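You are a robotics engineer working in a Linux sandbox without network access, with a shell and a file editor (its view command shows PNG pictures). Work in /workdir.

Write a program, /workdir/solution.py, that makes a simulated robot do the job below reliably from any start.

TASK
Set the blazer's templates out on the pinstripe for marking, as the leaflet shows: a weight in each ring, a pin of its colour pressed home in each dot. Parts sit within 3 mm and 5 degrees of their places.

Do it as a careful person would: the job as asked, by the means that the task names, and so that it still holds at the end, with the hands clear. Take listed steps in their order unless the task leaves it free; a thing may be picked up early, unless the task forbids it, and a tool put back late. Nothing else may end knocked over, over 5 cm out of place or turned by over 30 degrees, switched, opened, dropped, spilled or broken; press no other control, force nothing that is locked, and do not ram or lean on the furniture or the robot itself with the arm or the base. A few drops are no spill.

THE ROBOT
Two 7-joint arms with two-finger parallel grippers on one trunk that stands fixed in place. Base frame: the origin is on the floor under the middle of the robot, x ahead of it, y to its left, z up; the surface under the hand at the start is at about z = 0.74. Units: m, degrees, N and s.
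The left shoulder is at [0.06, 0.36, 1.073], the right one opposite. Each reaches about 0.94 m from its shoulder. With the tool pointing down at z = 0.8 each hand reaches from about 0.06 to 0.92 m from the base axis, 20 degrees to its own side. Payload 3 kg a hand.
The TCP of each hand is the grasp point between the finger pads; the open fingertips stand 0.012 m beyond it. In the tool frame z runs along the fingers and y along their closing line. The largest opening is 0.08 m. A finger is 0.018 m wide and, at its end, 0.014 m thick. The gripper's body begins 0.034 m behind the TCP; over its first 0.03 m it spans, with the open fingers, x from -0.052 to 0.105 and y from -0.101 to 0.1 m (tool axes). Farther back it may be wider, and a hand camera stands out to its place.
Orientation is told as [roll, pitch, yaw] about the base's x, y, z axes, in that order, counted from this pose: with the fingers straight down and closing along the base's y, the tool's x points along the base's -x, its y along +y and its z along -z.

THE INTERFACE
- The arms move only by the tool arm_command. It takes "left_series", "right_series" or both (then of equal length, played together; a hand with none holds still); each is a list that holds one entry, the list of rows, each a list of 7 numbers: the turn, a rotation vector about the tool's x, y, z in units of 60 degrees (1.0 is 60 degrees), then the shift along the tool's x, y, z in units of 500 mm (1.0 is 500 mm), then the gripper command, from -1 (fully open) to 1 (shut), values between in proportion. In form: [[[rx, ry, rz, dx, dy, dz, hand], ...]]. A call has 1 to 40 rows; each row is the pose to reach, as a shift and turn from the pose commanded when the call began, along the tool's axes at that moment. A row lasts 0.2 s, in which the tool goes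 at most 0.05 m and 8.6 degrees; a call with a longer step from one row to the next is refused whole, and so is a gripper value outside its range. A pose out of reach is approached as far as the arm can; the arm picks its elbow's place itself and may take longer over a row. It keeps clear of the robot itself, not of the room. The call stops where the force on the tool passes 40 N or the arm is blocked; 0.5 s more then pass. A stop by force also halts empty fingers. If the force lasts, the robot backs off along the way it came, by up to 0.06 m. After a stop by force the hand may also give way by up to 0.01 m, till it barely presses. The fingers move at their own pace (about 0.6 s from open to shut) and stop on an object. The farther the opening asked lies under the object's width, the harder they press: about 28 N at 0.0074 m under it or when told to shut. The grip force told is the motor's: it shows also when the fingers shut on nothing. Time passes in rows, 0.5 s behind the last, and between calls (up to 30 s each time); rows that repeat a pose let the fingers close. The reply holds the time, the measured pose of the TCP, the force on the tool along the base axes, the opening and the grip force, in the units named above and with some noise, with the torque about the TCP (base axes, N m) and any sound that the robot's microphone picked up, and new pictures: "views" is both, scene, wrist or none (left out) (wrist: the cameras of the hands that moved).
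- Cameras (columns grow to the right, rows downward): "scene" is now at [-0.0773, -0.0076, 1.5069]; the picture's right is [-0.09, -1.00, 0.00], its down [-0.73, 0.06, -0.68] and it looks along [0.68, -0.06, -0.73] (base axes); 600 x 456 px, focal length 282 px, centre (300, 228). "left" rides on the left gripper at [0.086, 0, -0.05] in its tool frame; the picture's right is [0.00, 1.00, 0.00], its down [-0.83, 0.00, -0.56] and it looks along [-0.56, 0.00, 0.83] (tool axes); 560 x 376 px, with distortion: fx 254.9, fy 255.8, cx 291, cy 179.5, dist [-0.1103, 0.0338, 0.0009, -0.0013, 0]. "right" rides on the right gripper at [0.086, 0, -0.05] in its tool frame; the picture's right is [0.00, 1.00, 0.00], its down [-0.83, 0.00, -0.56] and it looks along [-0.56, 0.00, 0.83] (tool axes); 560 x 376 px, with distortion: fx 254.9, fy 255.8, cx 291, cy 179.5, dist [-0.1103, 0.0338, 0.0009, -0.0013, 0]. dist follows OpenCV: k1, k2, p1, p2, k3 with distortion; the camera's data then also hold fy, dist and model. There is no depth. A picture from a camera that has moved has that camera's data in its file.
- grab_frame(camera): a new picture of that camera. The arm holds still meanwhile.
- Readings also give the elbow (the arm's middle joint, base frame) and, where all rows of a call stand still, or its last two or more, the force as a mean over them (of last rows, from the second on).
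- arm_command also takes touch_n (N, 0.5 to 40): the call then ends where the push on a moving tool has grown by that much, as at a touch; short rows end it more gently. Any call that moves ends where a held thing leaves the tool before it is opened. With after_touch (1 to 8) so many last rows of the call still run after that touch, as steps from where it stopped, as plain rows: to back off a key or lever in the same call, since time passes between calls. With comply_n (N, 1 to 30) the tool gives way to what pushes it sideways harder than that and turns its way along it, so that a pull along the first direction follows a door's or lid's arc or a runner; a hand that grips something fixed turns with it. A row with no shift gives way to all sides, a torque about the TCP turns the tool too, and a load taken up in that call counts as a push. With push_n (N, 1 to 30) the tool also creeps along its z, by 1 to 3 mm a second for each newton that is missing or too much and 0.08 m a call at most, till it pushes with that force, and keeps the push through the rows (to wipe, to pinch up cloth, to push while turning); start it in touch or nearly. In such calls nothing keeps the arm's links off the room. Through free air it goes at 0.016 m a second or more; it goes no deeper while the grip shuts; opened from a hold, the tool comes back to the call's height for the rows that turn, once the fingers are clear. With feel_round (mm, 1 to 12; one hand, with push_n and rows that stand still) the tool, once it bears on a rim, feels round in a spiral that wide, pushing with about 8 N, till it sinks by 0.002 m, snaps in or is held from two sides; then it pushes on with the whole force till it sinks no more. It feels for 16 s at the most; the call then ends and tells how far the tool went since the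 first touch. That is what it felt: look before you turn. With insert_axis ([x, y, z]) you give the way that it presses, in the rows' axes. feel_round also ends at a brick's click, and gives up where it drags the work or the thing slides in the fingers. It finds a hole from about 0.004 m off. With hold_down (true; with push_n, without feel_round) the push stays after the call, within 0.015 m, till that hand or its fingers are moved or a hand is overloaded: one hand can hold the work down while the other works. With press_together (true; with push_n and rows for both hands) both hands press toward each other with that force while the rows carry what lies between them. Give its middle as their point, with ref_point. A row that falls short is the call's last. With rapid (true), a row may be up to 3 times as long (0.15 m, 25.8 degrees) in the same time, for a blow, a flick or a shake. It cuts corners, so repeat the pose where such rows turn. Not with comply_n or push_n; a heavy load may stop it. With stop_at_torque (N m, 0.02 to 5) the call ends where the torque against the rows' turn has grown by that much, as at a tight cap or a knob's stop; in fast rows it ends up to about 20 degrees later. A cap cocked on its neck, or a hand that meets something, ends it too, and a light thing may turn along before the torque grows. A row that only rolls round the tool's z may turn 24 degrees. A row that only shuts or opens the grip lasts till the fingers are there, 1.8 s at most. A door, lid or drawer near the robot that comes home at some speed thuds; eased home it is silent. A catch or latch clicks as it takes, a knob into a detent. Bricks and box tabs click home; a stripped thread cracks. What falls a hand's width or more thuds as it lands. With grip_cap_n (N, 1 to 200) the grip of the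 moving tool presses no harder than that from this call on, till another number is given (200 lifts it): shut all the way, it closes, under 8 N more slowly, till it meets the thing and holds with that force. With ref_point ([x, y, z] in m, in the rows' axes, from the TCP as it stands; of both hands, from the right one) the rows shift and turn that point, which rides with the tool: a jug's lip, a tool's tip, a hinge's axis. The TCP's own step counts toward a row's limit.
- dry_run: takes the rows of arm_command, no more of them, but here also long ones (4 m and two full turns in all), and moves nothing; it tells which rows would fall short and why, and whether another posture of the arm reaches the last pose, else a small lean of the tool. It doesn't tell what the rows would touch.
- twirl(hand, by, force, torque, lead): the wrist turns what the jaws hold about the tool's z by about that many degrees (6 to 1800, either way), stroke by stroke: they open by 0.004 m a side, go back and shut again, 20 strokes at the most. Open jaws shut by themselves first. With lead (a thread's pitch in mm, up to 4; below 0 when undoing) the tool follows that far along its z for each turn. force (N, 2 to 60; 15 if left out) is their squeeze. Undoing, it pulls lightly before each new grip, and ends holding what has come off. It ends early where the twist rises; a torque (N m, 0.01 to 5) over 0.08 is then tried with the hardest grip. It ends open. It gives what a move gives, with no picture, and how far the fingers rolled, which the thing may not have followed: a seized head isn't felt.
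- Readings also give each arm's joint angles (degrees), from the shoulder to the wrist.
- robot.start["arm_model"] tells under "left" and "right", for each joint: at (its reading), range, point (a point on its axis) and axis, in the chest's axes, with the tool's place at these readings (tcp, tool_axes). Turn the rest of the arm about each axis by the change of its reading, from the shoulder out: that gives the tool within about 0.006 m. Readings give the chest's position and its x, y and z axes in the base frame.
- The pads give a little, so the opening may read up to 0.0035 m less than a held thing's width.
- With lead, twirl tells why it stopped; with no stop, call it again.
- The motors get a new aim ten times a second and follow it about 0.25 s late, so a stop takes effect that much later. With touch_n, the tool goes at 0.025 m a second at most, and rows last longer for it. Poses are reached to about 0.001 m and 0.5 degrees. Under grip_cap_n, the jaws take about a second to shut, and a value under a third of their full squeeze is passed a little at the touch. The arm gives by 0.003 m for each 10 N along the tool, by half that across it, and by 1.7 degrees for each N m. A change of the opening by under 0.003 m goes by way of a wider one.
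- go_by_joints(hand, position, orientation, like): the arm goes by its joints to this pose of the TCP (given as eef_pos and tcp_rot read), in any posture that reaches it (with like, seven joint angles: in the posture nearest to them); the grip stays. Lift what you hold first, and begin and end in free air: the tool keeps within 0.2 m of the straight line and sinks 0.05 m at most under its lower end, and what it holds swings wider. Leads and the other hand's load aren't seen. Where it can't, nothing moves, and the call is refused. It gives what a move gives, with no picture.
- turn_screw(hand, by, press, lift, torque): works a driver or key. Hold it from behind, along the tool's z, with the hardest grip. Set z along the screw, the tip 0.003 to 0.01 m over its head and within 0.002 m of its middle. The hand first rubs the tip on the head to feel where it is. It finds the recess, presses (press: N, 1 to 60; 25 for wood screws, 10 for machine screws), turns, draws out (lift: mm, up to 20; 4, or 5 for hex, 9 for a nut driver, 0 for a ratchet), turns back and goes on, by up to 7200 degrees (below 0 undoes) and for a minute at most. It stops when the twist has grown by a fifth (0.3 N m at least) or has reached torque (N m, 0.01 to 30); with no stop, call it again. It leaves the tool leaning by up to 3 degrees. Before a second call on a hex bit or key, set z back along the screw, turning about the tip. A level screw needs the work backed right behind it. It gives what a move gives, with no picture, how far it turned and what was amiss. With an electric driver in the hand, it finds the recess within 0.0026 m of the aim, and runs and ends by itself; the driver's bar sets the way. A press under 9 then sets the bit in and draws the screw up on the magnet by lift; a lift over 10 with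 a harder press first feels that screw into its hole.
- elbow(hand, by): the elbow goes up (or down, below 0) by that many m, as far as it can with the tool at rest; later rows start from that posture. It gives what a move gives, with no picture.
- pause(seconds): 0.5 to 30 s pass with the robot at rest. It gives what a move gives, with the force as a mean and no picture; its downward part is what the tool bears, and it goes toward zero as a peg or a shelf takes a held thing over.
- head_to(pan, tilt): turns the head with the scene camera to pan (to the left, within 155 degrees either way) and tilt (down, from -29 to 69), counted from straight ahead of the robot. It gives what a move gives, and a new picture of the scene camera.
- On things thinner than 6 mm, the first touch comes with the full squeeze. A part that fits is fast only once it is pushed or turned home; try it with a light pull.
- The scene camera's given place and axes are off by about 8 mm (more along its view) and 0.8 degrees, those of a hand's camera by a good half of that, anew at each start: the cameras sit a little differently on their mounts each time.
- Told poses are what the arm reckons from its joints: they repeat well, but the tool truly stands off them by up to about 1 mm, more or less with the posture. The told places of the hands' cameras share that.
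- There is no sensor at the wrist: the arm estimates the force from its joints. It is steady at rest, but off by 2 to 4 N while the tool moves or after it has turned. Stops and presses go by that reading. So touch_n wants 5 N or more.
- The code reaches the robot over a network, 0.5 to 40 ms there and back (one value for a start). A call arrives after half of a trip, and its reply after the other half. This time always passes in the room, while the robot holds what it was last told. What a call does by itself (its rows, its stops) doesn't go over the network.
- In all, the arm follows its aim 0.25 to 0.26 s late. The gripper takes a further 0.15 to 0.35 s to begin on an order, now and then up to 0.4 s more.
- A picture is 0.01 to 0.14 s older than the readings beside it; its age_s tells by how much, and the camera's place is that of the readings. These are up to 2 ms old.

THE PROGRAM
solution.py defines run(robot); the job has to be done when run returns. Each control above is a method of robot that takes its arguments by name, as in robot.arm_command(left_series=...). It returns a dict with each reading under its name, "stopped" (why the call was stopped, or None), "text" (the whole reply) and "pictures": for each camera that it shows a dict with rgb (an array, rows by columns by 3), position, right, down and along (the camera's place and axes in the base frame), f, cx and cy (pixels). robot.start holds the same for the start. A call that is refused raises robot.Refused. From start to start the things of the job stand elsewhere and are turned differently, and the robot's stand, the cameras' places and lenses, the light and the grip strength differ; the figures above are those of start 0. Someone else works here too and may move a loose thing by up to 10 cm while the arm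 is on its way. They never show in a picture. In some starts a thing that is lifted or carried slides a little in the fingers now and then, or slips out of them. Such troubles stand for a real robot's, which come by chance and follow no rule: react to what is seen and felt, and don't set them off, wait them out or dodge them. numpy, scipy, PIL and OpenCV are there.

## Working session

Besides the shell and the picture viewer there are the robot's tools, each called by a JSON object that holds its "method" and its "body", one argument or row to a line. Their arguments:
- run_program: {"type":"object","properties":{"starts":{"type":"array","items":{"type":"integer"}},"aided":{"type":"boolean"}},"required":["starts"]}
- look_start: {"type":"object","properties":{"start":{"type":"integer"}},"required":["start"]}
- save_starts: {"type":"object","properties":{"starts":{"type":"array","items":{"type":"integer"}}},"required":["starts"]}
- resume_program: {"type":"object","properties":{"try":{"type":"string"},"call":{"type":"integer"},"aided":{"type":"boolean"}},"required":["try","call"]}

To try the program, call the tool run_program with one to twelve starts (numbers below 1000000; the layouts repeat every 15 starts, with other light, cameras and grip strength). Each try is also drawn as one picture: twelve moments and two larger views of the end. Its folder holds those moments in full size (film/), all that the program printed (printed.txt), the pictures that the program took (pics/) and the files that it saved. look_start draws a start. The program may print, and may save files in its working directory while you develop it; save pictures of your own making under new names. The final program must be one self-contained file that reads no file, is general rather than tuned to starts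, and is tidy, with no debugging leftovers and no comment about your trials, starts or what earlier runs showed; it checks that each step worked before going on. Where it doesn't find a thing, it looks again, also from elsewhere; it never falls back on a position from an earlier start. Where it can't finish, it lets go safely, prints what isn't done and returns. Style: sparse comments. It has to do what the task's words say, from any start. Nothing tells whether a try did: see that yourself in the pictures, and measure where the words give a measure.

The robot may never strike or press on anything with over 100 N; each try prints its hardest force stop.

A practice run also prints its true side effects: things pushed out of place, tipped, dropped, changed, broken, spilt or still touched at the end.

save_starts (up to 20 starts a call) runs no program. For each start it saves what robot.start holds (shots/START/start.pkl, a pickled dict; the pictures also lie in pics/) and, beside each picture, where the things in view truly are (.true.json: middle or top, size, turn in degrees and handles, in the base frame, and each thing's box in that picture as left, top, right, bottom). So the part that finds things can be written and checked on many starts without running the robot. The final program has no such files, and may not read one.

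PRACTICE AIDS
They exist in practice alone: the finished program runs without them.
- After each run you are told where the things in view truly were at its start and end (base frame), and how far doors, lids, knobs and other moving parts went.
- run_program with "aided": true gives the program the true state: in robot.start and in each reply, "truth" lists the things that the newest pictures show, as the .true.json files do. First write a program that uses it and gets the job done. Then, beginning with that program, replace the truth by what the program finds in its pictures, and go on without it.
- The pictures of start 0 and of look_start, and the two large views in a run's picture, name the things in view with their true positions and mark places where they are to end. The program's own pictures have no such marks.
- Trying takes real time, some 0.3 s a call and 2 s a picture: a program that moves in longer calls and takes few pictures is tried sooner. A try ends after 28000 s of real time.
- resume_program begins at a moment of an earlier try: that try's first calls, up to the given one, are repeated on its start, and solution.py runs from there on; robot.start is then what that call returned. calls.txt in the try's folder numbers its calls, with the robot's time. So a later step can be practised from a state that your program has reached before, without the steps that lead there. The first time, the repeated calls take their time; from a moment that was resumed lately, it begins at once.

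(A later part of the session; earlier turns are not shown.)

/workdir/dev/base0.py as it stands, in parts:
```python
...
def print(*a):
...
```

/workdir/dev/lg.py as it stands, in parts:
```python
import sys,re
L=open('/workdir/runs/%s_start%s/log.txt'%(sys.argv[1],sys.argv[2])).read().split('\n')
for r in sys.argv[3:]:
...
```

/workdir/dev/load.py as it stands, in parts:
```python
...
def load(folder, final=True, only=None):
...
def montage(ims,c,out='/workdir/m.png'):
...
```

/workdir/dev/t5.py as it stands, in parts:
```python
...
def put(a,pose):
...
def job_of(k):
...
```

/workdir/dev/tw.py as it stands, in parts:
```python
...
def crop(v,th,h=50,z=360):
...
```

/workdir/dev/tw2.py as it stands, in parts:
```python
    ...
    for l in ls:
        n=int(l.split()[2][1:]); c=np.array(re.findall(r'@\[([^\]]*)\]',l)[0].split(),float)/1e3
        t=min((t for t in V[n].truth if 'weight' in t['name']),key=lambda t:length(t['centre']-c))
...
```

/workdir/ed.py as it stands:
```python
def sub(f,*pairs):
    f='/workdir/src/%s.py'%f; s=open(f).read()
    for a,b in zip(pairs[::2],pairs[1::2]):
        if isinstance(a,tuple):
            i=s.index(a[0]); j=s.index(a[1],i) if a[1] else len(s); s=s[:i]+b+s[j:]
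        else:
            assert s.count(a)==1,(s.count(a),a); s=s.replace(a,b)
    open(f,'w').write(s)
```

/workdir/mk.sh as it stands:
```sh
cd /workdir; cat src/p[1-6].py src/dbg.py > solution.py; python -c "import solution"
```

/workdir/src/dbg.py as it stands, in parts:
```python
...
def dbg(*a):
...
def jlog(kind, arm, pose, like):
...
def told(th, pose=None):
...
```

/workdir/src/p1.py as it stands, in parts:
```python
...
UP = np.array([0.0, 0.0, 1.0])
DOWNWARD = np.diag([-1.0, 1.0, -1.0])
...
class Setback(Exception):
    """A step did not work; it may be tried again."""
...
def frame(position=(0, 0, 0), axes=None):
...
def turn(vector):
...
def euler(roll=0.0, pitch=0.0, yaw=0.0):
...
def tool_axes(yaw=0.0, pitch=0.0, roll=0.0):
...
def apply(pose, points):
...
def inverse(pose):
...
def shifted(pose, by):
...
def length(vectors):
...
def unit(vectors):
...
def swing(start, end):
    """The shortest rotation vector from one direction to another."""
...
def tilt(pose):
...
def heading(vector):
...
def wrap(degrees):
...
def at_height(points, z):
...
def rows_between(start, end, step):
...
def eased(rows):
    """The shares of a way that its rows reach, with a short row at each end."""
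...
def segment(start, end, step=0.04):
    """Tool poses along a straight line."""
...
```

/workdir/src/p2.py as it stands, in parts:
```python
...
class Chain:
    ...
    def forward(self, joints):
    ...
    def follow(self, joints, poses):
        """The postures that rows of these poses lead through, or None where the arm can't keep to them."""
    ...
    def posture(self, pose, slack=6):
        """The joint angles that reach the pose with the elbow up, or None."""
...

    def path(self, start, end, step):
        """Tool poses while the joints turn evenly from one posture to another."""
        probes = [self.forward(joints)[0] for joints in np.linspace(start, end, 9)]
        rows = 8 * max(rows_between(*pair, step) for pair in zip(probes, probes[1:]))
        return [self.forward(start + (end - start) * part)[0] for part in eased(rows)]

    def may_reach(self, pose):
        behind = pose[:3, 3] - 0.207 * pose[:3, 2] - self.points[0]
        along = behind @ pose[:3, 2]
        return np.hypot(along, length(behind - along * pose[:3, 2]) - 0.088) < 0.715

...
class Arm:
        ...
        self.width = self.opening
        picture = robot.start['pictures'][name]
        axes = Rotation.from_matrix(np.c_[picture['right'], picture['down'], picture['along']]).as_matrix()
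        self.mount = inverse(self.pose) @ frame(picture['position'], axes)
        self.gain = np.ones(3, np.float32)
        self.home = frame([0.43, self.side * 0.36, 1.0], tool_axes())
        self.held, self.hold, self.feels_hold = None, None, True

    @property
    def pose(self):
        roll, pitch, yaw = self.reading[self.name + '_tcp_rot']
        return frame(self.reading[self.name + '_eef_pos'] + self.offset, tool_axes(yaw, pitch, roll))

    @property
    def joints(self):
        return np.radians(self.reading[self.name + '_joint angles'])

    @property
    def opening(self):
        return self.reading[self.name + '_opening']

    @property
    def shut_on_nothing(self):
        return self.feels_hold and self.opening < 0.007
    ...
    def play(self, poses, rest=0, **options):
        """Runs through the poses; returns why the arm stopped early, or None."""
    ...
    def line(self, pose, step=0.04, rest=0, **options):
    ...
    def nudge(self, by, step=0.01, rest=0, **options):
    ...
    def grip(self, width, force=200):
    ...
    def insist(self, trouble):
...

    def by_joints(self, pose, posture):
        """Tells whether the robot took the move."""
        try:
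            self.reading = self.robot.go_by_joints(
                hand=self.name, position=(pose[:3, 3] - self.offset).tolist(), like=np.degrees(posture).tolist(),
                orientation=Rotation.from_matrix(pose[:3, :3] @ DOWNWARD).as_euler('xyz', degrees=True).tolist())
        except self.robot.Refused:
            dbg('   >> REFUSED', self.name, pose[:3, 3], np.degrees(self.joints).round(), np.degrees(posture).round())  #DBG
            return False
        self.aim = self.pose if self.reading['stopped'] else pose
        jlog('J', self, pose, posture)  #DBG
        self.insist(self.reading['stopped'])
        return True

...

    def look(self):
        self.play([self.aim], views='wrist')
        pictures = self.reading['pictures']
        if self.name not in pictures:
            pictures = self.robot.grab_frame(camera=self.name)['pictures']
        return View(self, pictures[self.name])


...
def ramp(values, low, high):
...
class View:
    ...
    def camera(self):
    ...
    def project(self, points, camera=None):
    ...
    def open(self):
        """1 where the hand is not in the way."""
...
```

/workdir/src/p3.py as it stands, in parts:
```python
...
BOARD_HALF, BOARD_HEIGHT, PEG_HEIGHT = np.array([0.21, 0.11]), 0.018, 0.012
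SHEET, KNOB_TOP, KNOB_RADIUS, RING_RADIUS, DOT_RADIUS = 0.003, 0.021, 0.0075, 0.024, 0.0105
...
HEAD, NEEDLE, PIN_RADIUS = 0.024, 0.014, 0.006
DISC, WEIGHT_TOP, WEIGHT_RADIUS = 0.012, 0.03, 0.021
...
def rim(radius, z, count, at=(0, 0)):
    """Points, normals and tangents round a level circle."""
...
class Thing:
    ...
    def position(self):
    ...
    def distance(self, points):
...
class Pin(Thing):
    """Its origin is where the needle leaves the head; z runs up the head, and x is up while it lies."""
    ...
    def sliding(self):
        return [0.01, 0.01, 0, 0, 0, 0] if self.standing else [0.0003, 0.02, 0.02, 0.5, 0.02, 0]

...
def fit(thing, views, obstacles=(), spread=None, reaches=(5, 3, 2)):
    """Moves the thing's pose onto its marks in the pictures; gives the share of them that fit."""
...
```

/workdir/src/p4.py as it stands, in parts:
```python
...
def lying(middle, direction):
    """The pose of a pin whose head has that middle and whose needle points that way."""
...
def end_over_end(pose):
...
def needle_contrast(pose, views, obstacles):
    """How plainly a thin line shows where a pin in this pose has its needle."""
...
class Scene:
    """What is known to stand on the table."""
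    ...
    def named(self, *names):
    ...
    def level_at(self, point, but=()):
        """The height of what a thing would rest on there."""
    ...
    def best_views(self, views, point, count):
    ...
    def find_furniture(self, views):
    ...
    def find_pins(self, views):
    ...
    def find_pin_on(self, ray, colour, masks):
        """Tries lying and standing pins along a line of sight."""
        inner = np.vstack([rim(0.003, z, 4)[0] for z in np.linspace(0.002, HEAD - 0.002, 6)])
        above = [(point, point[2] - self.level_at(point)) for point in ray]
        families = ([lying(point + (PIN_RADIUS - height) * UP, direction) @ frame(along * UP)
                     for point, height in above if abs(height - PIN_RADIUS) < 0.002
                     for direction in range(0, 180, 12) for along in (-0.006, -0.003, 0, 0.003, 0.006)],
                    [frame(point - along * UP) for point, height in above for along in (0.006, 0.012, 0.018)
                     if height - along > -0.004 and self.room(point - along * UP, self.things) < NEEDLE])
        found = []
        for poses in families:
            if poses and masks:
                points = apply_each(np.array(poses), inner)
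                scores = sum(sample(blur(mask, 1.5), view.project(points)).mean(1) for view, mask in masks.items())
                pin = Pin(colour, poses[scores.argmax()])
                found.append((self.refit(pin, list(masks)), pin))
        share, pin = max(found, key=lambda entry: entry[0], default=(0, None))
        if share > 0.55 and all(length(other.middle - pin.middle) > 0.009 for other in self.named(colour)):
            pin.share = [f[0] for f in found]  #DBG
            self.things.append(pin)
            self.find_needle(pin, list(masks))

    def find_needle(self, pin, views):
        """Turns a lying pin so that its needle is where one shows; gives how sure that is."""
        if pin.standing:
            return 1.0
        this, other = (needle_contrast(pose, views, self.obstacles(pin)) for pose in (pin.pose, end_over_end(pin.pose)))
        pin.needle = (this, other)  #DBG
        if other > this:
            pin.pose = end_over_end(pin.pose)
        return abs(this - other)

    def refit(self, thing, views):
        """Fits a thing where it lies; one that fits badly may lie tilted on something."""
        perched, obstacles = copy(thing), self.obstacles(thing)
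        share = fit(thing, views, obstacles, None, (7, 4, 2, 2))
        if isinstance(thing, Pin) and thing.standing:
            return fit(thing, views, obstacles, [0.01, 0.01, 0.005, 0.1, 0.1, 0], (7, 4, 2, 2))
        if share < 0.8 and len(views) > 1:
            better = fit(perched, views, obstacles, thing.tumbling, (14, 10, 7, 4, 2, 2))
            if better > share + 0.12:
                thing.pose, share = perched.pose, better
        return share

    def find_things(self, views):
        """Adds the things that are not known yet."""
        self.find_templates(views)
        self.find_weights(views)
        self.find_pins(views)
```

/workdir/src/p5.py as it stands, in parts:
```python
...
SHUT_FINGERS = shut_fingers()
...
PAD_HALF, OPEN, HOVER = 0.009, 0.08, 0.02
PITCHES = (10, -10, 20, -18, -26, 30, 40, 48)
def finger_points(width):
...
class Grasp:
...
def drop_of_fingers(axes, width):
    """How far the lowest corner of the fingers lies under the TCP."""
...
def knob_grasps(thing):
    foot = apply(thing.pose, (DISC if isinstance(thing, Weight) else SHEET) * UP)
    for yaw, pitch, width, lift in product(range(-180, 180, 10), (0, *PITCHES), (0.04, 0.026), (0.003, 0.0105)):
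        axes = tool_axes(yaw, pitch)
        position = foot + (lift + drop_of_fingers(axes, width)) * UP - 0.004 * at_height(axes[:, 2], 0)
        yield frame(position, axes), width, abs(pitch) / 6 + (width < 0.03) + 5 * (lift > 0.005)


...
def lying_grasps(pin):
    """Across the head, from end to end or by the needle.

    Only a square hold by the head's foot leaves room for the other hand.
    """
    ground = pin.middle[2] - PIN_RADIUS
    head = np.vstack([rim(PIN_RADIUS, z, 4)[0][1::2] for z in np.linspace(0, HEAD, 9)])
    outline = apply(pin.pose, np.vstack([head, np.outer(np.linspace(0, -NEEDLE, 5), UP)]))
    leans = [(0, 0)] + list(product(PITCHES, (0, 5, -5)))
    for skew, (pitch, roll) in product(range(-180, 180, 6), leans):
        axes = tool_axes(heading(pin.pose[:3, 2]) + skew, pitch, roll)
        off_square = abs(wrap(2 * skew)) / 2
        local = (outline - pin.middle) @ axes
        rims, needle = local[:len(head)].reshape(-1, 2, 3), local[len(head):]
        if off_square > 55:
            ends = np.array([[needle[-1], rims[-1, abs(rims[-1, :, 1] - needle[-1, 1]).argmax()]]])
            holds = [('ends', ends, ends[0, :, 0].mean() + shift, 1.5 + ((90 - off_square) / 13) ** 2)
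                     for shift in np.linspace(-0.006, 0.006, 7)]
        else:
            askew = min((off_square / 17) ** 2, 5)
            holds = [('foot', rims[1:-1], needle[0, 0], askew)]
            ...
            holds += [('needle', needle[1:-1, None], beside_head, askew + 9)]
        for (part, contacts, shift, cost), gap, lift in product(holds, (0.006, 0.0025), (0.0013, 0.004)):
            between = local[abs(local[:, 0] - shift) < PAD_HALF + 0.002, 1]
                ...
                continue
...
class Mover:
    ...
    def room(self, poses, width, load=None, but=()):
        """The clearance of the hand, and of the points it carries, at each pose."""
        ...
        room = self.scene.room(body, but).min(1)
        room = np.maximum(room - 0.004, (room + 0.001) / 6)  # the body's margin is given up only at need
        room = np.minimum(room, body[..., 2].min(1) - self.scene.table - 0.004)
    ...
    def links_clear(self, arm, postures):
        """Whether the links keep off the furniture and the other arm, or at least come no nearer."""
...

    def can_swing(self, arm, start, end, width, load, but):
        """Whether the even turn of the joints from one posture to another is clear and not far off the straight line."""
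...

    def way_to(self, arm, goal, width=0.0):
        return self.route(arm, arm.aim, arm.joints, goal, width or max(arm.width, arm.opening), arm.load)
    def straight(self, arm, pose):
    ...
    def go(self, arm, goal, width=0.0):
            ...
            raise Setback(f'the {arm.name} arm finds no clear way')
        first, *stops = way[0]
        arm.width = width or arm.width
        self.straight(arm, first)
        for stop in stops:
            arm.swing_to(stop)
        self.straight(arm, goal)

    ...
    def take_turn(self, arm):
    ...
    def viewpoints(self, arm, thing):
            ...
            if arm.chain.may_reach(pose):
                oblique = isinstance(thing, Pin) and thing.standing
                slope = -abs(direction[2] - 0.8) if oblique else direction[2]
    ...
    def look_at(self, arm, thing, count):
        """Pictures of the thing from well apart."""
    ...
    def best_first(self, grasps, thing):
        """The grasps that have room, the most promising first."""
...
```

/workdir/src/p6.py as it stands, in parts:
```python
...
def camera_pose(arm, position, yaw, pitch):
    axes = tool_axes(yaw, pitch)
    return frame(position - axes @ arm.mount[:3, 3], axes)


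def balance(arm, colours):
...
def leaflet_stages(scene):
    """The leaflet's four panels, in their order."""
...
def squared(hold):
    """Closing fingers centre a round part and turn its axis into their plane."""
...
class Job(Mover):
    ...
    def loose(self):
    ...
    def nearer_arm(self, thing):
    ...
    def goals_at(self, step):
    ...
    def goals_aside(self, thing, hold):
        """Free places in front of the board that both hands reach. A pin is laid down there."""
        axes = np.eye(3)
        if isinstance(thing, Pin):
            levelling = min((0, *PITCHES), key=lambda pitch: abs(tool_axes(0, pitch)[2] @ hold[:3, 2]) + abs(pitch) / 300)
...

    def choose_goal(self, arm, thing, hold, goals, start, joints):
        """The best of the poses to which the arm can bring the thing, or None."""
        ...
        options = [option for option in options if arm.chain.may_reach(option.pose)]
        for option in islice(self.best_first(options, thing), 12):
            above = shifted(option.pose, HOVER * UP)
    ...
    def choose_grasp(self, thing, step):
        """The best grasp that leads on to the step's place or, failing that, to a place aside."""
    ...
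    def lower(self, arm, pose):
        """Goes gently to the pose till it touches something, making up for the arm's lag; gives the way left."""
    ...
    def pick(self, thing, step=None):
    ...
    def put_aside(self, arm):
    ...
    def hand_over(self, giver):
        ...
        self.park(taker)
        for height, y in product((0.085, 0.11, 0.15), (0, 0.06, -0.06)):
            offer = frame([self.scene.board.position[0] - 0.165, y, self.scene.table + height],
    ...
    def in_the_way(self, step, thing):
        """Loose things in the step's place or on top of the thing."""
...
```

```bash
cd /workdir && grep -h ' scene ' runs/017_start30/log.txt | sed -n 2p | cut -c80-; grep -h ' scene ' runs/017_start37/log.txt | sed -n 2p| cut -c80-; for a in "30 19[123]" "37 23[234]" "37 3(4[7-9]|5[0-3])" "35 32[5-8]"; do set -- $a; awk -v p="^$2\$" '$4 ~ p {print $1,$2,$3,$4,"|",$25,$26,$27}' runs/017_start$1/joints.txt; echo; done; cat > dev/t10.py <<'EOF'
from t5 import *
j=job_of(4); sc=j.scene; a=j.arms[0]
for st in j.steps[:4]:
    p=sc.named(st.name)[0]; p.pose=st.goal; st.thing=p
pin=min(sc.named('blue'),key=lambda p:p.position[1])
g=frame(pin.middle+[0,0,.009],tool_axes(112,10)); hold=squared(inverse(g)@pin.pose); sc.things.remove(pin)
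put(a,shifted(g,.036*UP)); a.held,a.hold=pin,hold; a.width=0
print(np.degrees(a.joints))
for h in (.05,.06,.08,.12): print(h,j.follow(a,a.joints,a.aim,frame(at_height(a.aim[:3,3],sc.table+h),a.aim[:3,:3])))
r=j.route
def rr(arm,start,joints,goal,*k):
    o=r(arm,start,joints,goal,*k); print(goal[:3,3],round(heading(-goal[:3,0])),round(tilt(goal)),arm.chain.posture(goal) is not None,o is not None); return o
j.route=rr
print(j.choose_goal(a,pin,hold,j.goals_aside(pin,hold),a.aim,a.joints))
EOF
cd dev; python t10.py
```

```text
72] wei[779  11] wei[768 102] wei[760 213] wei[871 274] red[799 -68] red[ 806 -377] red[ 731 -235] blu[ 727 -438] blu[ 699 -188]
29] blu[ 652 -206] wei[ 776 -131] wei[772  63] wei[873 224] wei[817 133] red[ 722 -168] red[ 825 -467] red[ 786 -445] blu[ 536 -472]
R right 336.6 191 | 743.62 -149.93 789.72
R right 338.2 192 | 743.62 -149.93 819.67

R right 404.5 232 | 586.36 -536.38 789.81
R right 406.2 233 | 586.36 -536.38 859.92

R left 623.7 347 | 444.65 0.00 824.93
R left 625.8 348 | 473.67 84.85 904.67
J left 628.6 349 | 410.00 497.02 1000.00
R right 630.9 350 | 486.91 -107.18 814.29
J right 631.8 351 | 486.91 -107.18 814.29
R left 634.5 353 | 410.00 497.02 1000.00

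R right 585.0 325 | 796.10 -35.10 790.29
R right 586.7 326 | 796.10 -35.10 819.69
R left 589.5 328 | 410.00 500.00 1000.00

[  -3.31   71.52   -1.61   46.14   -8.78   58.28 -111.41]
0.05 [-0.06  1.25 -0.03  0.8  -0.15  1.02 -1.94]
0.06 [-0.06  1.23 -0.03  0.82 -0.15  1.02 -1.95]
0.08 [-0.06  1.18 -0.03  0.85 -0.15  1.04 -1.95]
0.12 [-0.06  1.11 -0.03  0.88 -0.15  1.08 -1.96]
[0.38 0.   0.78] 180 170 True False
[ 0.4  -0.    0.78] 0 170 True False
[0.34 0.   0.78] 180 170 True False
[0.42 0.   0.78] 180 170 True False
[0.38 0.01 0.78] 150 170 True False
[0.38 0.06 0.78] 180 170 True False
[ 0.38 -0.06  0.78] 180 170 True False
[0.42 0.12 0.78] 180 170 True False
[ 0.36 -0.    0.78] 0 170 True False
[0.4  0.01 0.78] 30 170 True False
[0.42 0.01 0.78] 150 170 True False
[0.4  0.06 0.78] 0 170 True False
None
```

```bash
cd /workdir && cat > dev/crop.py <<'EOF'
from load import *
# crop.py run start lo hi x y z  -> montage of the best views of a point
r,arms,V,T=load('/workdir/runs/%s_start%s'%tuple(sys.argv[1:3])); lo,hi,*p=map(int,sys.argv[3:8]); p=np.array(p)/1e3
V=[v for v in V if lo<=v.n<=hi]; B=Scene.best_views(None,V,p,int(sys.argv[8]) if sys.argv[8:] else 4); o=[]
for v in B:
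    c=v.project(p); h=int(0.05*255/length(v.camera[:3,3]-p))
    im=cv2.resize(cv2.getRectSubPix(v.raw,(2*h,2*h),tuple(map(float,c))),(260,260),interpolation=cv2.INTER_CUBIC); cv2.putText(im,str(v.n),(2,14),0,.5,(255,255,0)); o.append(im)
montage(o,4)
EOF
cd dev; python crop.py 017 35 73 83 765 -9 759; cp ../m.png ../m1.png; python crop.py 017 40 91 94 727 -54 754; cp ../m.png ../m2.png; python crop.py 017 30 60 74 799 -73 746; python -c "
import cv2,numpy as np; cv2.imwrite('../m.png',np.vstack([cv2.imread('../m%s.png'%k) for k in ('1','2','')]))"
```

```text
(no output)
```

View /workdir/m.png

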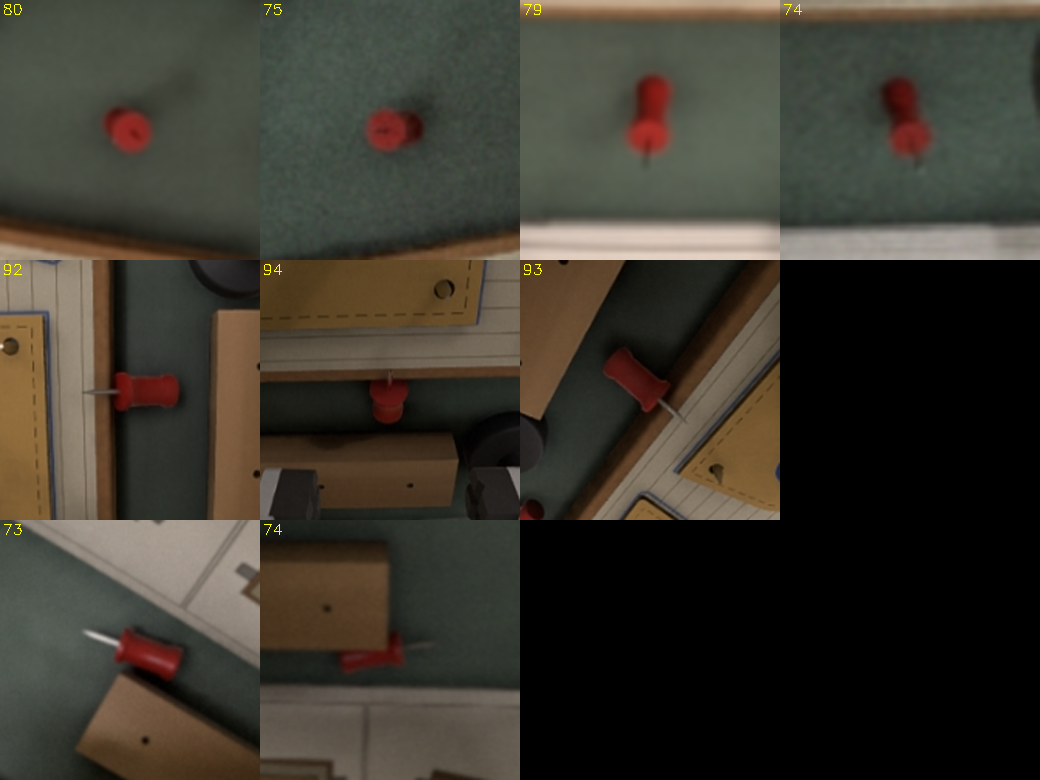

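```bash
cd /workdir && cat >> dev/t5.py <<'EOF'
EOF
cat > dev/state.py <<'EOF'
from t5 import *
import re
def job_at(run,start,lo=None,hi=None):
    """the job with the scene as the views lo..hi show it"""
    d='/workdir/runs/%s_start%s'%(run,start); r,arms,V,T=load(d); L=open(d+'/log.txt').read().split('\n')
    c=np.mean([np.array(re.findall(r'\[([^\]]*)\]',l)[2].split(),float)/1e3 for l in L if ' cal ' in l],0)
    n0=int([l for l in L if ' scene ' in l][0].split()[2][1:]); D=S.dbg; S.dbg=lambda *a:0
    sc=Scene(frame(c,euler(yaw=-90))); sc.find_furniture([v for v in V if v.n in (1,7) or 12<v.n<=n0])
    sc.find_things([v for v in V if (lo or 1)<=v.n<=(hi or n0)]); S.dbg=D
    j=Job(r); j.arms=[arms['right'],arms['left']]; j.scene=sc; j.stages=leaflet_stages(sc); j.steps=sum(j.stages,[])
    for a in j.arms:
        a.home[:2, 3] = 0.41, np.clip(a.side * 0.5, sc.low[1] + 0.19, sc.high[1] - 0.12); put(a,a.home)
    for st in j.steps:
        for t in sc.named(st.name):
            if length(t.position-st.goal[:3,3])<0.005: st.thing=t
    j.V={v.n:v for v in V}
    return j
def near(j,*p): return min(j.scene.things,key=lambda t:length(t.position[:2]-np.array(p)/1e3))
EOF
cat > dev/t11.py <<'EOF'
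from state import *
from collections import Counter
for args,p,vs in ((('017',30,50,60),(799,-73),(73,74)),(('017',19,73,83),(889,-395),(99,100))):
    j=job_at(*args); pin=near(j,*p); vs=[j.V[n] for n in vs]; j.scene.refit(pin,vs); j.scene.find_needle(pin,vs); pin.sure=True
    print(told(pin),[(type(f).__name__,f.position*1e3,heading(f.pose[:3,0])) for f in j.scene.fixtures[9:]])
    G=[Grasp(a,*f) for f in lying_grasps(pin) for a in j.arms if a.chain.may_reach(f[0])]; C=Counter()
    for g in j.best_first(G,pin):
        above=shifted(g.pose,.045*UP); q=g.arm.chain.posture(g.pose)
        k='noik' if q is None else 'noik above' if g.arm.chain.posture(above) is None else 'down blocked' if j.room(segment(above,g.pose,.008),g.width,but=[pin]).min()<0 else 'no way' if not j.way_to(g.arm,above,g.width) else 'ok'
        C[k]+=1
        if C[k]<3: print('  ',sum(C.values()),k,g.arm.name,'cost %.1f room %.1f w %.0f yaw %.0f lean %.0f'%(g.cost,g.room*1e3,g.width*1e3,heading(-g.pose[:3,0]),180-tilt(g.pose)),g.felt)
    print(C)
EOF
cd dev; python t11.py
```

```text
@[799 -73 746] t89 [('Leaflet', array([821.24, -29.59, 739.67]), np.float64(-91.0)), ('Leaflet', array([725.24, 678.41, 739.67]), np.float64(-90.0)), ('Rack', array([ 774.74, -174.09,  759.67]), np.float64(-90.0))]
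Counter()
@[ 889 -395  746] t90 [('Leaflet', array([ 824.43, -124.05,  739.43]), np.float64(-90.0)), ('Leaflet', array([728.43, 577.95, 739.43]), np.float64(-90.0)), ('Rack', array([ 774.93, -275.05,  759.43]), np.float64(-90.0))]
Counter()
```

```bash
cd /workdir && cat > dev/mc.py <<'EOF'
from t5 import *
k,seed,n=map(int,sys.argv[1:4]); j=job_of(k); sc=j.scene; S.dbg=lambda *a:0
for st in j.steps[:4]:
    p=sc.named(st.name)[0]; p.pose=st.goal; st.thing=p
base=[s.thing for s in j.steps[:4]]; rng=np.random.default_rng(seed); b=sc.board.position; done=0; costs=[]; t0=time.time()
while done<n:
    sc.things=list(base); d=rng.uniform([0.09,-0.5],[0.29,0.25]); yaw=rng.uniform(0,360)
    pin=Pin('red',lying(at_height(b[:2]+d,sc.table+PIN_RADIUS),yaw)); pin.sure=True
    if sc.room(apply(pin.pose,pin.body)).min()<0.001: continue
    sc.things.append(pin); done+=1
    try: g=j.choose_grasp(pin,None); costs.append(g.cost)
    except Setback:
        r=None
        if hasattr(j,'choose_rake'):
            try: r=j.choose_rake(pin)
            except Setback: pass
        print('NONE',(d*1e3).round(),round(yaw),r and '%s cost %.1f room %.1f w %.0f by %s'%(r.arm.name,r.cost,r.room*1e3,r.width*1e3,(r.stroke*1e3).round()))
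print(k,len(costs),'of',n,np.percentile(costs,[50,80,90,100]),'%.0fs'%(time.time()-t0))
EOF
cd dev; (python mc.py 4 1 90 > a.txt &  python mc.py 2 2 90 > b.txt; wait; cat a.txt b.txt)
```

```text
NONE [202. 152.] 71 None
4 89 of 90 [ 5.62  9.81 10.97 17.96] 237s
NONE [ 282. -455.] 75 None
NONE [ 284. -467.] 318 None
NONE [ 279. -317.] 231 None
NONE [ 285. -299.] 93 None
NONE [ 283. -490.] 284 None
NONE [ 239. -468.] 252 None
NONE [ 285. -241.] 242 None
NONE [288. 223.] 356 None
NONE [ 257. -238.] 305 None
NONE [ 265. -349.] 290 None
NONE [ 216. -492.] 70 None
NONE [204. 130.] 61 None
NONE [ 290. -472.] 152 None
2 77 of 90 [ 6.54  9.54 12.04 26.61] 231s
```

```bash
cd /workdir && cat > e.py <<'EOF'
from ed import sub
sub('p2', ('    def path(self', '    def may_reach'), '''    def legs(self, start, end, leeway, depth=3):
        """Postures to pass through so that the tool keeps near the straight line."""
        first, middle, last = (self.forward(joints)[0] for joints in np.linspace(start, end, 3))
        bow = (middle - (first + last) / 2)[:3, 3]
        between = self.posture(shifted(middle, -bow)) if depth and max(length(bow), -6 * bow[2]) > leeway else None
        if between is None:
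            return [end]
        return self.legs(start, between, leeway, depth - 1) + self.legs(between, end, leeway, depth - 1)

    def stretches(self, postures, step):
        """The way through the postures in short stretches, each with one posture a row."""
        dense = np.vstack([np.linspace(*pair, 9) for pair in zip(postures, postures[1:])])
        poses = [self.forward(joints)[0] for joints in dense]
        rows = np.cumsum([0] + [rows_between(*pair, step) for pair in zip(poses, poses[1:])])
        ends = np.linspace(0, rows[-1], 2 + int(np.ptp(dense, axis=0).max() / 1.2))
        for first, last in zip(ends, ends[1:]):
            yield np.transpose([np.interp(first + (last - first) * eased(last - first), rows, joint) for joint in dense.T])

''', ('    def by_joints(self', '    def look(self'), '''    def by_joints(self, posture):
        """Tells whether the robot took the move."""
        pose = self.chain.forward(posture)[0]
        try:
            self.reading = self.robot.go_by_joints(
                hand=self.name, position=(pose[:3, 3] - self.offset).tolist(), like=np.degrees(posture).tolist(),
                orientation=Rotation.from_matrix(pose[:3, :3] @ DOWNWARD).as_euler('xyz', degrees=True).tolist())
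        except self.robot.Refused:
            dbg('   >> REFUSED', self.name, pose[:3, 3], np.degrees(self.joints).round(), np.degrees(posture).round())  #DBG
            return False
        self.aim = self.pose if self.reading['stopped'] else pose
        jlog('J', self, pose, posture)  #DBG
        self.insist(self.reading['stopped'])
        return True

    def travel(self, postures):
        """Goes through free air by way of the postures. A load is carried slowly, by rows."""
        while postures and not self.held and self.by_joints(postures[0]):
            postures = postures[1:]
        if postures:
            for stretch in self.chain.stretches([self.joints, *postures], 0.018 if isinstance(self.held, Pin) else 0.028):
                self.insist(self.play([self.chain.forward(joints)[0] for joints in stretch]))
                if abs(self.joints - stretch[-1]).max() > 0.12:
                    self.by_joints(stretch[-1])

    def swing_to(self, pose):
        posture = self.chain.posture(pose)
        if posture is None:
            raise Setback(f'a pose is beyond the {self.name} arm')
        self.travel([posture])

''')
sub('p5', ('    def can_swing', '    def way_to'), '''    def can_swing(self, arm, stops, width, load, but):
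        """Whether the way is clear while the joints turn evenly from each posture to the next."""
        legs = [np.linspace(start, end, 3 + int((abs(end - start) * [30, 30, 20, 30, 12, 12, 8]).max()))
                for start, end in zip(stops, stops[1:])]
        paths = [np.array([arm.chain.forward(posture)[0] for posture in leg]) for leg in legs]
        for path in paths:
            way = path[:, :3, 3] - path[0, :3, 3]
            if length(np.cross(way, unit(way[-1]))).max() > 0.15 or way[:, 2].min() < min(0, way[-1, 2]) - 0.02:
                return False
        room = self.room(np.vstack(paths), width, load, but)
        needed = min(0.015 if load is None else 0.011, room[[0, -1]].min() - 0.002)
        return room.min() >= needed and self.links_clear(arm, np.vstack(legs))

    def route(self, arm, start, joints, goal, width, load=None, but=()):
        """The way up, across and down to the goal, or None. A load is kept low.

        Gives the pose to rise to, the postures on the way across and the posture at the goal.
        """
        def lifted(pose, height):
            lowest = apply(pose, finger_points(width) if load is None else load)[:, 2].min()
            return shifted(pose, max(self.scene.table + height - lowest, 0) * UP)

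        if arm.chain.posture(goal) is None:
            return None
        needed = min(0.01, self.room([start, goal], width, load, but).min() - 0.001)
        heights, leeway = ((0.068, 0.11, 0.19), 0.11) if load is None else ((0.038, 0.058, 0.075, 0.11, 0.19), 0.02)
        for detour, height in product((0, 1, 2), heights):
            first, last = lifted(start, height), lifted(goal, height)
            open_air = at_height(self.scene.board.position + [-0.08, arm.side * 0.1, 0], max(first[2, 3], last[2, 3]))
            stops = [frame(open_air, pose[:3, :3]) for pose in (start, goal)[2 - detour:]] + [last]
            postures = [self.follow(arm, joints, start, first)] + [arm.chain.posture(stop) for stop in stops]
            lines = segment(start, first, 0.012) + segment(last, goal, 0.012)
            if any(posture is None for posture in postures) or self.room(lines, width, load, but).min() < needed:
                continue
            across = [stop for pair in zip(postures, postures[1:]) for stop in arm.chain.legs(*pair, leeway)]
            end = self.follow(arm, postures[-1], last, goal)
            if end is not None and self.can_swing(arm, postures[:1] + across, width, load, but):
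                return first, across, end
        return None

''', '''        first, *stops = way[0]
        arm.width = width or arm.width
        self.straight(arm, first)
        for stop in stops:
            arm.swing_to(stop)
''', '''        arm.width = width or arm.width
        self.straight(arm, way[0])
        arm.travel(way[1])
''', "(room + 0.001) / 6)", "(room + 0.004) / 10)",
'''        axes = tool_axes(yaw, pitch)
        position = foot + (lift + drop_of_fingers(axes, width)) * UP - 0.004 * at_height(axes[:, 2], 0)
        yield frame(position, axes), width, abs(pitch) / 6 + (width < 0.03) + 5 * (lift > 0.005)
''', '''        axes = tool_axes(yaw, pitch)
        pose = foot @ frame((lift + drop_of_fingers(axes, width)) * UP - 0.004 * at_height(axes[:, 2], 0), axes)
        yield pose, width, abs(pitch) / 8 + (180 - tilt(pose)) / 24 + (width < 0.03) + 5 * (lift > 0.005)
''', '''    foot = apply(thing.pose, (DISC if isinstance(thing, Weight) else SHEET) * UP)
''', '''    foot = frame(thing.position, turn(swing(UP, thing.pose[:3, 2])))
    foot = foot @ frame((DISC if isinstance(thing, Weight) else SHEET) * UP)
''', "oblique = isinstance(thing, Pin) and thing.standing", "oblique = isinstance(thing, Pin) and thing.upright",
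('        if off_square > 55:', '        for (part, contacts'), '''        holds, askew = [], min((off_square / 17) ** 2, 5) + 8 * ramp(off_square, 50, 70)
        if off_square > 55 and slope < 25:
            ends = np.array([[needle[-1], rims[-1, abs(rims[-1, :, 1] - needle[-1, 1]).argmax()]]])
            holds += [('ends', ends, ends[0, :, 0].mean() + shift, 1.5 + ((90 - off_square) / 13) ** 2)
                      for shift in np.linspace(-0.006, 0.006, 7)]
        if off_square < 70:
            holds += [('head', rims[1:-1], shift, askew + abs(shift) / 0.008) for shift in np.linspace(-0.008, 0.008, 5)]
        if off_square < 55 and slope < 12:
            beside_head = np.sign(needle[-1, 0]) * (abs(rims[0, :, 0]).max() + PAD_HALF + 0.0025)
            holds += [('foot', rims[1:-1], needle[0, 0], askew), ('needle', needle[1:-1, None], beside_head, askew + 9)]
''', '''    ground = pin.middle[2] - PIN_RADIUS
''', '''    ground, slope = pin.middle[2] - PIN_RADIUS, abs(tilt(pin.pose) - 90)
''')
s=open('/workdir/src/p6.py').read().replace('way[1]','way[2]'); open('/workdir/src/p6.py','w').write(s)
sub('p6', ('        axes = np.eye(3)\n', '    def choose_goal'), '''        attitudes = [(0, np.eye(3))]
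        if isinstance(thing, Pin):
            leans = {pitch: tool_axes(0, pitch) @ hold[:3, :3] for pitch in (0, *PITCHES)}
            attitudes = sorted(((10 * abs(axes[2, 2]) + abs(pitch) / 30, axes) for pitch, axes in leans.items()),
                               key=lambda attitude: attitude[0])[:3]
        goals = []
        for cost, axes in attitudes:
            hand = frame(axes=axes) @ inverse(hold)
            depth = min((thing.body @ axes[2]).min(), apply(hand, finger_points(0.04))[:, 2].min() - 0.001)
            lengthwise = heading(axes[:, 2]) if isinstance(thing, Pin) else heading(axes[:, 1])
            for ahead, y, yaw in product((0.18, 0.22, 0.26), np.linspace(-0.18, 0.18, 7), range(0, 360, 30)):
                spot = np.array([self.scene.board.position[0] - ahead, y, self.scene.table - depth])
                goal = frame(spot, euler(yaw=yaw - lengthwise) @ axes)
                room = self.scene.room(apply(goal, thing.body), [thing], 0.07).min()
                if room > 0.015 and spot[0] > self.scene.low[0] + thing.size:
                    goals.append((cost + 10 * ahead + 8 * abs(y) + abs(wrap(2 * yaw)) / 90 - 60 * room, goal))
        return goals

''', 'thing), 12):', 'thing), 24):', 'product((0.085, 0.11, 0.15)', 'product((0.06, 0.085, 0.11, 0.15)')
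sub('p3', '''    @property
    def way_out(self):
        return self.pose''', '''    @property
    def upright(self):
        """Standing on its needle or on its head."""
        return abs(tilt(self.pose) - 90) > 45

    @property
    def way_out(self):
        return self.pose''', "0, 0, 0, 0] if self.standing else", "0, 0, 0, 0] if self.upright else")
sub('p4', '''                     if height - along > -0.004 and self.room(point - along * UP, self.things) < NEEDLE])''',
'''                     if -0.004 < height - along < 0.003 or 0 < self.room(point - along * UP, self.things) < NEEDLE])''',
('    def find_needle', '    def find_things'), '''    def find_needle(self, pin, views):
        """Turns a pin so that its needle is where one shows; gives how sure that is."""
        if pin.upright and not pin.standing:
            pin.pose = end_over_end(pin.pose)
        this, other = (needle_contrast(pose, views, self.obstacles(pin)) for pose in (pin.pose, end_over_end(pin.pose)))
        if pin.upright:  # a needle that points down needs a hole, or room under the head
            sunk = pin.position[2] - self.level_at(pin.position) < 0.003 + PIN_RADIUS * length(pin.pose[:2, 2])
            this += 2 if not sunk else 0.5 if self.board.distance(pin.position) < 0.008 else -2
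        pin.needle = (this, other)  #DBG
        if other > this:
            pin.pose = end_over_end(pin.pose)
        return abs(this - other)

    def refit(self, thing, views):
        """Fits a thing where it lies; one that fits badly may lie tilted on something."""
        perched, obstacles = copy(thing), self.obstacles(thing)
        share = fit(thing, views, obstacles, None, (7, 4, 2, 2))
        if isinstance(thing, Pin) and thing.upright:
            share = fit(thing, views, obstacles, [0.01, 0.01, 0.005, 0.1, 0.1, 0], (7, 4, 2, 2))
        if share < 0.8 and len(views) > 1:
            better = fit(perched, views, obstacles, thing.tumbling, (14, 10, 7, 4, 2, 2))
            if better > share + 0.12:
                thing.pose, share = perched.pose, better
        return share

''')
EOF
python e.py; sh mk.sh; cd dev; python t10.py | tail -6; python t11.py
```

```text
[0.38 0.   0.78] 180 170 True False
[ 0.4  -0.    0.78] 0 170 True True
[[ 0.03 -0.    1.    0.39]
 [-0.01 -1.   -0.   -0.  ]
 [ 1.   -0.01 -0.03  0.75]
 [ 0.    0.    0.    1.  ]]
@[799 -73 746] t89 [('Leaflet', array([821.24, -29.59, 739.67]), np.float64(-91.0)), ('Leaflet', array([725.24, 678.41, 739.67]), np.float64(-90.0)), ('Rack', array([ 774.74, -174.09,  759.67]), np.float64(-90.0))]
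   1 ok right cost 17.0 room 0.2 w 50 yaw 4 lean 10 True
   2 ok right cost 17.4 room 0.3 w 50 yaw 10 lean 10 True
Counter({'ok': 7})
@[ 889 -395  746] t90 [('Leaflet', array([ 824.43, -124.05,  739.43]), np.float64(-90.0)), ('Leaflet', array([728.43, 577.95, 739.43]), np.float64(-90.0)), ('Rack', array([ 774.93, -275.05,  759.43]), np.float64(-90.0))]
Counter()
```

```bash
cd /workdir && cat > e.py <<'EOF'
from ed import sub
sub('p5', '''        room = self.room(np.vstack(paths), width, load, but)
        needed = min(0.015 if load is None else 0.011, room[[0, -1]].min() - 0.002)
        return room.min() >= needed and self.links_clear(arm, np.vstack(legs))
''', '''        poses = np.vstack(paths)
        room, places = self.room(poses, width, load, but), poses[:, :3, 3]
        near_ends = np.minimum(*(room[end] - 0.002 + 0.1 * length(places - places[end]) for end in (0, -1)))
        needed = np.minimum(near_ends, 0.015 if load is None else 0.011)
        return (room >= needed).all() and self.links_clear(arm, np.vstack(legs))
''', '''

# ---------------------------------------------------------------- moving about
''', '''

def strokes(pin, direction):
    """Poses from which the side of the shut fingers pushes the pin in that direction, each with its cost."""
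    backs = np.outer(np.arange(0.01, 0.06, 0.001), -direction)
    for skew, pitch, lift in product(range(-180, 180, 30), (0, *PITCHES), (0.002, 0.007)):
        axes = tool_axes(heading(direction) + skew, pitch)
        fingers = SHUT_FINGERS @ axes.T
        tips = fingers[fingers[:, 2] < fingers[:, 2].min() + 0.008]
        over = pin.middle - at_height(tips.mean(0), tips[:, 2].min() + PIN_RADIUS - lift)
        clear = pin.distance(over + backs[:, None] + fingers).min(1) > 0.003
        yield frame(over + backs[clear.argmax()], axes), abs(pitch) / 30 + (skew % 90 > 0) + (lift > 0.005)


# ---------------------------------------------------------------- moving about
''', '''to show in the opening
''', '''to show in the opening
    stroke: np.ndarray = None  # for shut fingers that push instead of taking hold
''')
sub('p6', '''        raise Setback(f'no hand can get at the {thing.name}')

''', '''        return None

    def choose_rake(self, pin):
        """The best stroke that pushes a pin toward a place where a hand can take it."""
        options = []
        for yaw in range(0, 360, 30):
            direction = euler(yaw=heading(pin.pose[:3, 2]) + yaw)[:, 0]
            swept = apply(pin.pose, pin.body) + np.linspace(0.01, 0.04, 4)[:, None, None] * direction
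            end = pin.middle + 0.04 * direction
            if self.scene.room(swept, [pin]).min() > -0.005:
                around = end + np.vstack([rim(radius, radius / 2 - 0.012, 24)[0] for radius in (0.025, 0.045, 0.1)])
                awkward = (15 * (self.scene.room(around, [pin]) < 0.004).mean()
                           + 60 * max(min(length(arm.chain.points[0] - end) for arm in self.arms), 0.8))
                options += [Grasp(arm, pose, 0.001, awkward + cost + self.doubt * self.chance.random(),
                                  stroke=0.043 * direction)
                            for pose, cost in strokes(pin, direction) for arm in self.arms if arm.chain.may_reach(pose)]
        for option in islice(self.best_first(options, pin), 500):
            arm, end = option.arm, shifted(option.pose, option.stroke)
            path = segment(option.pose, end, 0.008) + segment(end, shifted(end, 0.03 * UP), 0.01)
            posture = self.approach(option, pin) if self.room(path, option.width, but=[pin]).min() > 0 else None
            if posture is not None and arm.chain.follow(posture, [option.pose] + path):
                return option
        raise Setback(f'no hand can get at a {pin.name} pin')

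    def rake(self, pin):
        option = self.choose_rake(pin)
        arm = option.arm
        dbg('rake', arm.name, 'room %.1f yaw %.0f lean %.0f' % (option.room * 1e3, heading(-option.pose[:3, 0]), 180 - tilt(option.pose)), option.stroke * 1e3)  #DBG
        self.take_turn(arm)
        self.go(arm, shifted(option.pose, APPROACH * UP), option.width)
        arm.grip(option.width)
        if self.lower(arm, option.pose) < 0.004:
            arm.nudge(option.stroke, 0.003, touch_n=9)
            pin.pose = shifted(pin.pose, at_height((arm.pose - option.pose)[:3, 3], 0))
        arm.nudge(0.03 * UP)
        self.find_again(arm, pin)

''', ('            above = shifted(grasp.pose, 0.045 * thing.way_out)\n            way =', "                dbg('grasp'"), '''            posture = self.approach(grasp, thing)
            if posture is None:
                continue
            above, hold = shifted(grasp.pose, APPROACH * thing.way_out), inverse(grasp.pose) @ thing.pose
            if not grasp.ready or flat_pin or self.choose_goal(
                    grasp.arm, thing, hold, self.goals_at(step), above, posture) is not None:
''', '''    def choose_grasp(self''', '''    def approach(self, grasp, thing):
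        """The arm's posture above the grasp, or None if it can't get there and down."""
        above = shifted(grasp.pose, APPROACH * thing.way_out)
        if self.room(segment(above, grasp.pose, 0.008), grasp.width, but=[thing]).min() < 0:
            return None
        way = self.way_to(grasp.arm, above, grasp.width)
        return way[2] if way and self.follow(grasp.arm, way[2], above, grasp.pose) is not None else None

    def choose_grasp(self''', "failing that, to a place aside.", "failing that, to a place aside; or None.",
"shifted(grasp.pose, 0.045 * thing.way_out), max(", "shifted(grasp.pose, APPROACH * thing.way_out), max(",
'''            grasp = self.choose_grasp(thing, step)
''', '''            grasp = self.choose_grasp(thing, step)
            if grasp is None:
                return None
''', '''    def pick(self, thing, step=None):
''', '''    def pick(self, thing, step=None):
        """Takes the thing up and gives the grasp, or None if there is no room for one."""
''', '''            views = self.look_at(arm, thing, 1)
            self.scene.things.remove(thing)
            self.scene.find_pins(views)
''', '''            self.find_again(arm, thing)
''', ('    def study_pin', '    def sits'), '''    def find_again(self, arm, pin):
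        """Finds a pin that may have rolled a little."""
        views = self.look_at(arm, pin, 1)
        self.scene.things.remove(pin)
        self.scene.find_pins(views)

    def study_pin(self, pin):
        views = self.look_at(self.nearer_arm(pin), pin, 2 + (self.doubt > 0))
        share = self.scene.refit(pin, views)
        dbg('study', share, told(pin))  #DBG
        if share < 0.7:
            self.scene.things.remove(pin)
            known = list(self.scene.things)
            self.scene.find_pins(views)
            found = [other for other in self.scene.named(pin.name)
                     if other not in known and length(other.middle - pin.middle) < 0.05]
            if not found:
                raise Setback(f'a {pin.name} pin is no longer where it was')
            self.scene.things[self.scene.things.index(found[0])], pin.pose = pin, found[0].pose
        pin.sure = self.scene.find_needle(pin, views) > 0.3
        dbg('needle', getattr(pin, 'needle', None), told(pin))  #DBG

''', ('        blocking = self.in_the_way', '        if not grasp.ready:\n            self.put_aside'), '''        blocking = self.in_the_way(step, thing)
        grasp = self.pick(blocking[0]) if blocking else self.pick(thing, step)
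        if grasp is None:
            self.make_room(blocking[0] if blocking else thing)
            return
        arm = grasp.arm
''', '''    def attempt(self''', '''    def make_room(self, thing):
        """Takes a close neighbour away from a thing that is hemmed in, or pushes a pin out of its corner."""
        gaps = {other: other.distance(thing.position + 0.006 * UP) for other in self.loose() if other is not thing}
        for other in sorted(gaps, key=gaps.get):
            grasp = self.pick(other) if gaps[other] < 0.04 else None
            if grasp:
                self.put_aside(grasp.arm)
                return
        if not isinstance(thing, Pin) or thing.standing:
            raise Setback(f'no hand can get at the {thing.name}')
        self.rake(thing)

    def attempt(self''', 'PATIENCE = 3', 'PATIENCE = 5', '8 * len(stage) + 8', '12 * len(stage) + 12')
sub('p5', 'PAD_HALF, OPEN, HOVER = 0.009, 0.08, 0.02', 'PAD_HALF, OPEN, HOVER, APPROACH = 0.009, 0.08, 0.02, 0.045')
sub('p4', '''        return max([self.table + BOARD_HEIGHT * on_board] + sheets)
''', '''        racks = [rack.position[2] for rack in self.fixtures
                 if isinstance(rack, Rack) and rack.distance(at_height(point, self.table)) < 0]
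        return max([self.table + BOARD_HEIGHT * on_board] + sheets + racks)
''')
EOF
python e.py; sh mk.sh; cd dev; cat >> t11.py <<'EOF'
    try:
        r=j.choose_rake(pin); print('rake',r.arm.name,r.cost,r.room,r.stroke*1e3,heading(-r.pose[:3,0]),180-tilt(r.pose),(r.pose[:3,3]-pin.middle)*1e3)
    except Setback as e: print(e)
EOF
python t11.py | grep -v Leaflet; sed -i 's/d=rng.uniform(\[0.09,-0.5\],\[0.29,0.25\])/d=rng.uniform([0.17,-0.5],[0.905-b[0],0.25])/' mc.py; (python mc.py 4 3 100 > a.txt &  python mc.py 2 4 100 > b.txt; wait; cat a.txt b.txt)
```

```text
   1 ok right cost 17.0 room 0.2 w 50 yaw 4 lean 10 True
   2 ok right cost 17.4 room 0.3 w 50 yaw 10 lean 10 True
Counter({'ok': 7})
no hand can get at a red pin
Counter()
rake right 61.25788780705826 0.005073753630353343 [40.78 13.62  0.  ] -131.52743858340244 40.0 [-27.13  -9.52  10.98]Traceback (most recent call last):
  File "/workdir/dev/mc.py", line 11, in <module>
    try: g=j.choose_grasp(pin,None); costs.append(g.cost)
                                                  ^^^^^^
AttributeError: 'NoneType' object has no attribute 'cost'
Traceback (most recent call last):
  File "/workdir/dev/mc.py", line 11, in <module>
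    try: g=j.choose_grasp(pin,None); costs.append(g.cost)
                                                  ^^^^^^
AttributeError: 'NoneType' object has no attribute 'cost'
```

```bash
cd /workdir/dev; sed -i 's/    except Setback:$/    except AttributeError:/' mc.py; cat > t12.py <<'EOF'
from t5 import *
from collections import Counter
j=job_of(4); sc=j.scene; pin=max(sc.named('red'),key=lambda p:p.position[0]); a=j.arms[0]
sc.things=[t for t in sc.things if t is pin or not isinstance(t,Pin)]
for yaw in range(0,360,30):
    d=euler(yaw=heading(pin.pose[:3, 2]) + yaw)[:, 0]; C=Counter(); best=None
    for pose,c in strokes(pin,d):
        g=Grasp(a,pose,.001,c); end=shifted(pose,.043*d)
        if not a.chain.may_reach(pose): k='far'
        elif j.room(segment(pose,end,.01)+[pose],.001,but=[pin]).min()<0: k='room'
        elif a.chain.posture(shifted(pose,.045*UP)) is None: k='ik'
        elif j.approach(g,pin) is None: k='way'
        else: k='ok'; best=best or (round(heading(-pose[:3,0])),round(180-tilt(pose)))
        C[k]+=1
    print(d[:2],dict(C),best)
r=j.choose_rake(pin); print('rake',r.arm.name,r.cost,r.room,r.stroke*1e3,heading(-r.pose[:3,0]),180-tilt(r.pose),(r.pose[:3,3]-pin.middle)*1e3)
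for p in (0,10,20,30,40,48):
    print(p,[max([x for x in range(850,1050,5) if a.chain.posture(frame([x/1e3,-.395,.755],tool_axes(y,p)),3) is not None] or [0]) for y in (180,-120,-90)])
EOF
python t12.py
```

```text
[ 0.98 -0.19] {'far': 110, 'room': 94, 'ok': 12} (-131, 48)
[0.94 0.33] {'far': 136, 'room': 76, 'ok': 4} (-131, 48)
[0.65 0.76] {'far': 150, 'room': 66} None
[0.19 0.98] {'far': 172, 'room': 43, 'ok': 1} (49, 26)
[-0.33  0.94] {'far': 182, 'room': 34} None
[-0.76  0.65] {'far': 195, 'room': 21} None
[-0.98  0.19] {'far': 197, 'room': 19} None
[-0.94 -0.33] {'far': 196, 'room': 19, 'ok': 1} (-131, 48)
[-0.65 -0.76] {'far': 190, 'room': 25, 'ok': 1} (-131, 48)
[-0.19 -0.98] {'far': 175, 'room': 40, 'ok': 1} (49, 26)
[ 0.33 -0.94] {'far': 166, 'room': 49, 'ok': 1} (49, 26)
[ 0.76 -0.65] {'far': 143, 'room': 70, 'ok': 3} (49, 18)
rake right 60.644979616870785 0.0012502413348014843 [-40.62 -14.12   0.  ] -130.82904061543366 48.0 [16.88  5.01 15.72]
0 [850, 0, 850]
10 [885, 865, 850]
20 [910, 875, 0]
30 [930, 885, 0]
40 [940, 890, 0]
48 [940, 890, 0]
```

```bash
cd /workdir && cat > e.py <<'EOF'
from ed import sub
sub('p5', 'product(range(-180, 180, 30), (0, *PITCHES), (0.002', 'product(range(-180, 180, 10), (0, *PITCHES), (0.002', '(skew % 90 > 0) + (lift', 'abs(wrap(4 * skew)) / 90 + (lift')
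sub('p6', ('        options = []\n        for yaw in range(0, 360, 30):', '        for option in islice(self.best_first(options, pin), 500)'), '''        def awkwardness(spot):
            around = spot + np.vstack([rim(radius, radius / 2 - 0.012, 36)[0] for radius in (0.025, 0.045, 0.1)])
            stretch = min(length(arm.chain.points[0] - spot) for arm in self.arms)
            return 60 * max(stretch, 0.8) - 500 * self.scene.room(around, [pin]).clip(0).mean()

        options = []
        for yaw in range(0, 360, 30):
            direction = euler(yaw=heading(pin.pose[:3, 2]) + yaw)[:, 0]
            swept = apply(pin.pose, pin.body) + np.linspace(0.01, 0.04, 4)[:, None, None] * direction
            gain = awkwardness(pin.middle) - awkwardness(pin.middle + 0.04 * direction)
            if gain > -0.2 and self.scene.room(swept, [pin]).min() > -0.005:
                options += [Grasp(arm, pose, 0.001, cost - gain + self.doubt * self.chance.random(), stroke=0.043 * direction)
                            for pose, cost in strokes(pin, direction) for arm in self.arms if arm.chain.may_reach(pose)]
''', 'gaps[other] < 0.04 else', 'gaps[other] < 0.04 * (1 + min(self.doubt, 2)) else')
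EOF
python e.py; sh mk.sh; cd dev; python t12.py | grep rake;  (timeout 560 python mc.py 4 3 80 > a.txt &  timeout 560 python mc.py 2 4 80 > b.txt; wait; cat a.txt b.txt)
```

```text
rake right 5.372839354781135 0.0012502413348014843 [-40.62 -14.12   0.  ] -130.82904061543366 48.0 [16.88  5.01 15.72]
NONE [ 295. -492.] 249 None
NONE [236. 233.] 188 None
NONE [ 268. -222.] 177 None
4 77 of 80 [ 7.7  10.43 15.53 26.92] 174s
NONE [232. 241.] 254 left cost -0.9 room 4.3 w 1 by [-41.  12.   0.]
NONE [210.   3.] 292 None
NONE [ 240. -498.] 249 None
2 77 of 80 [ 9.26 12.44 15.78 24.56] 167s
```

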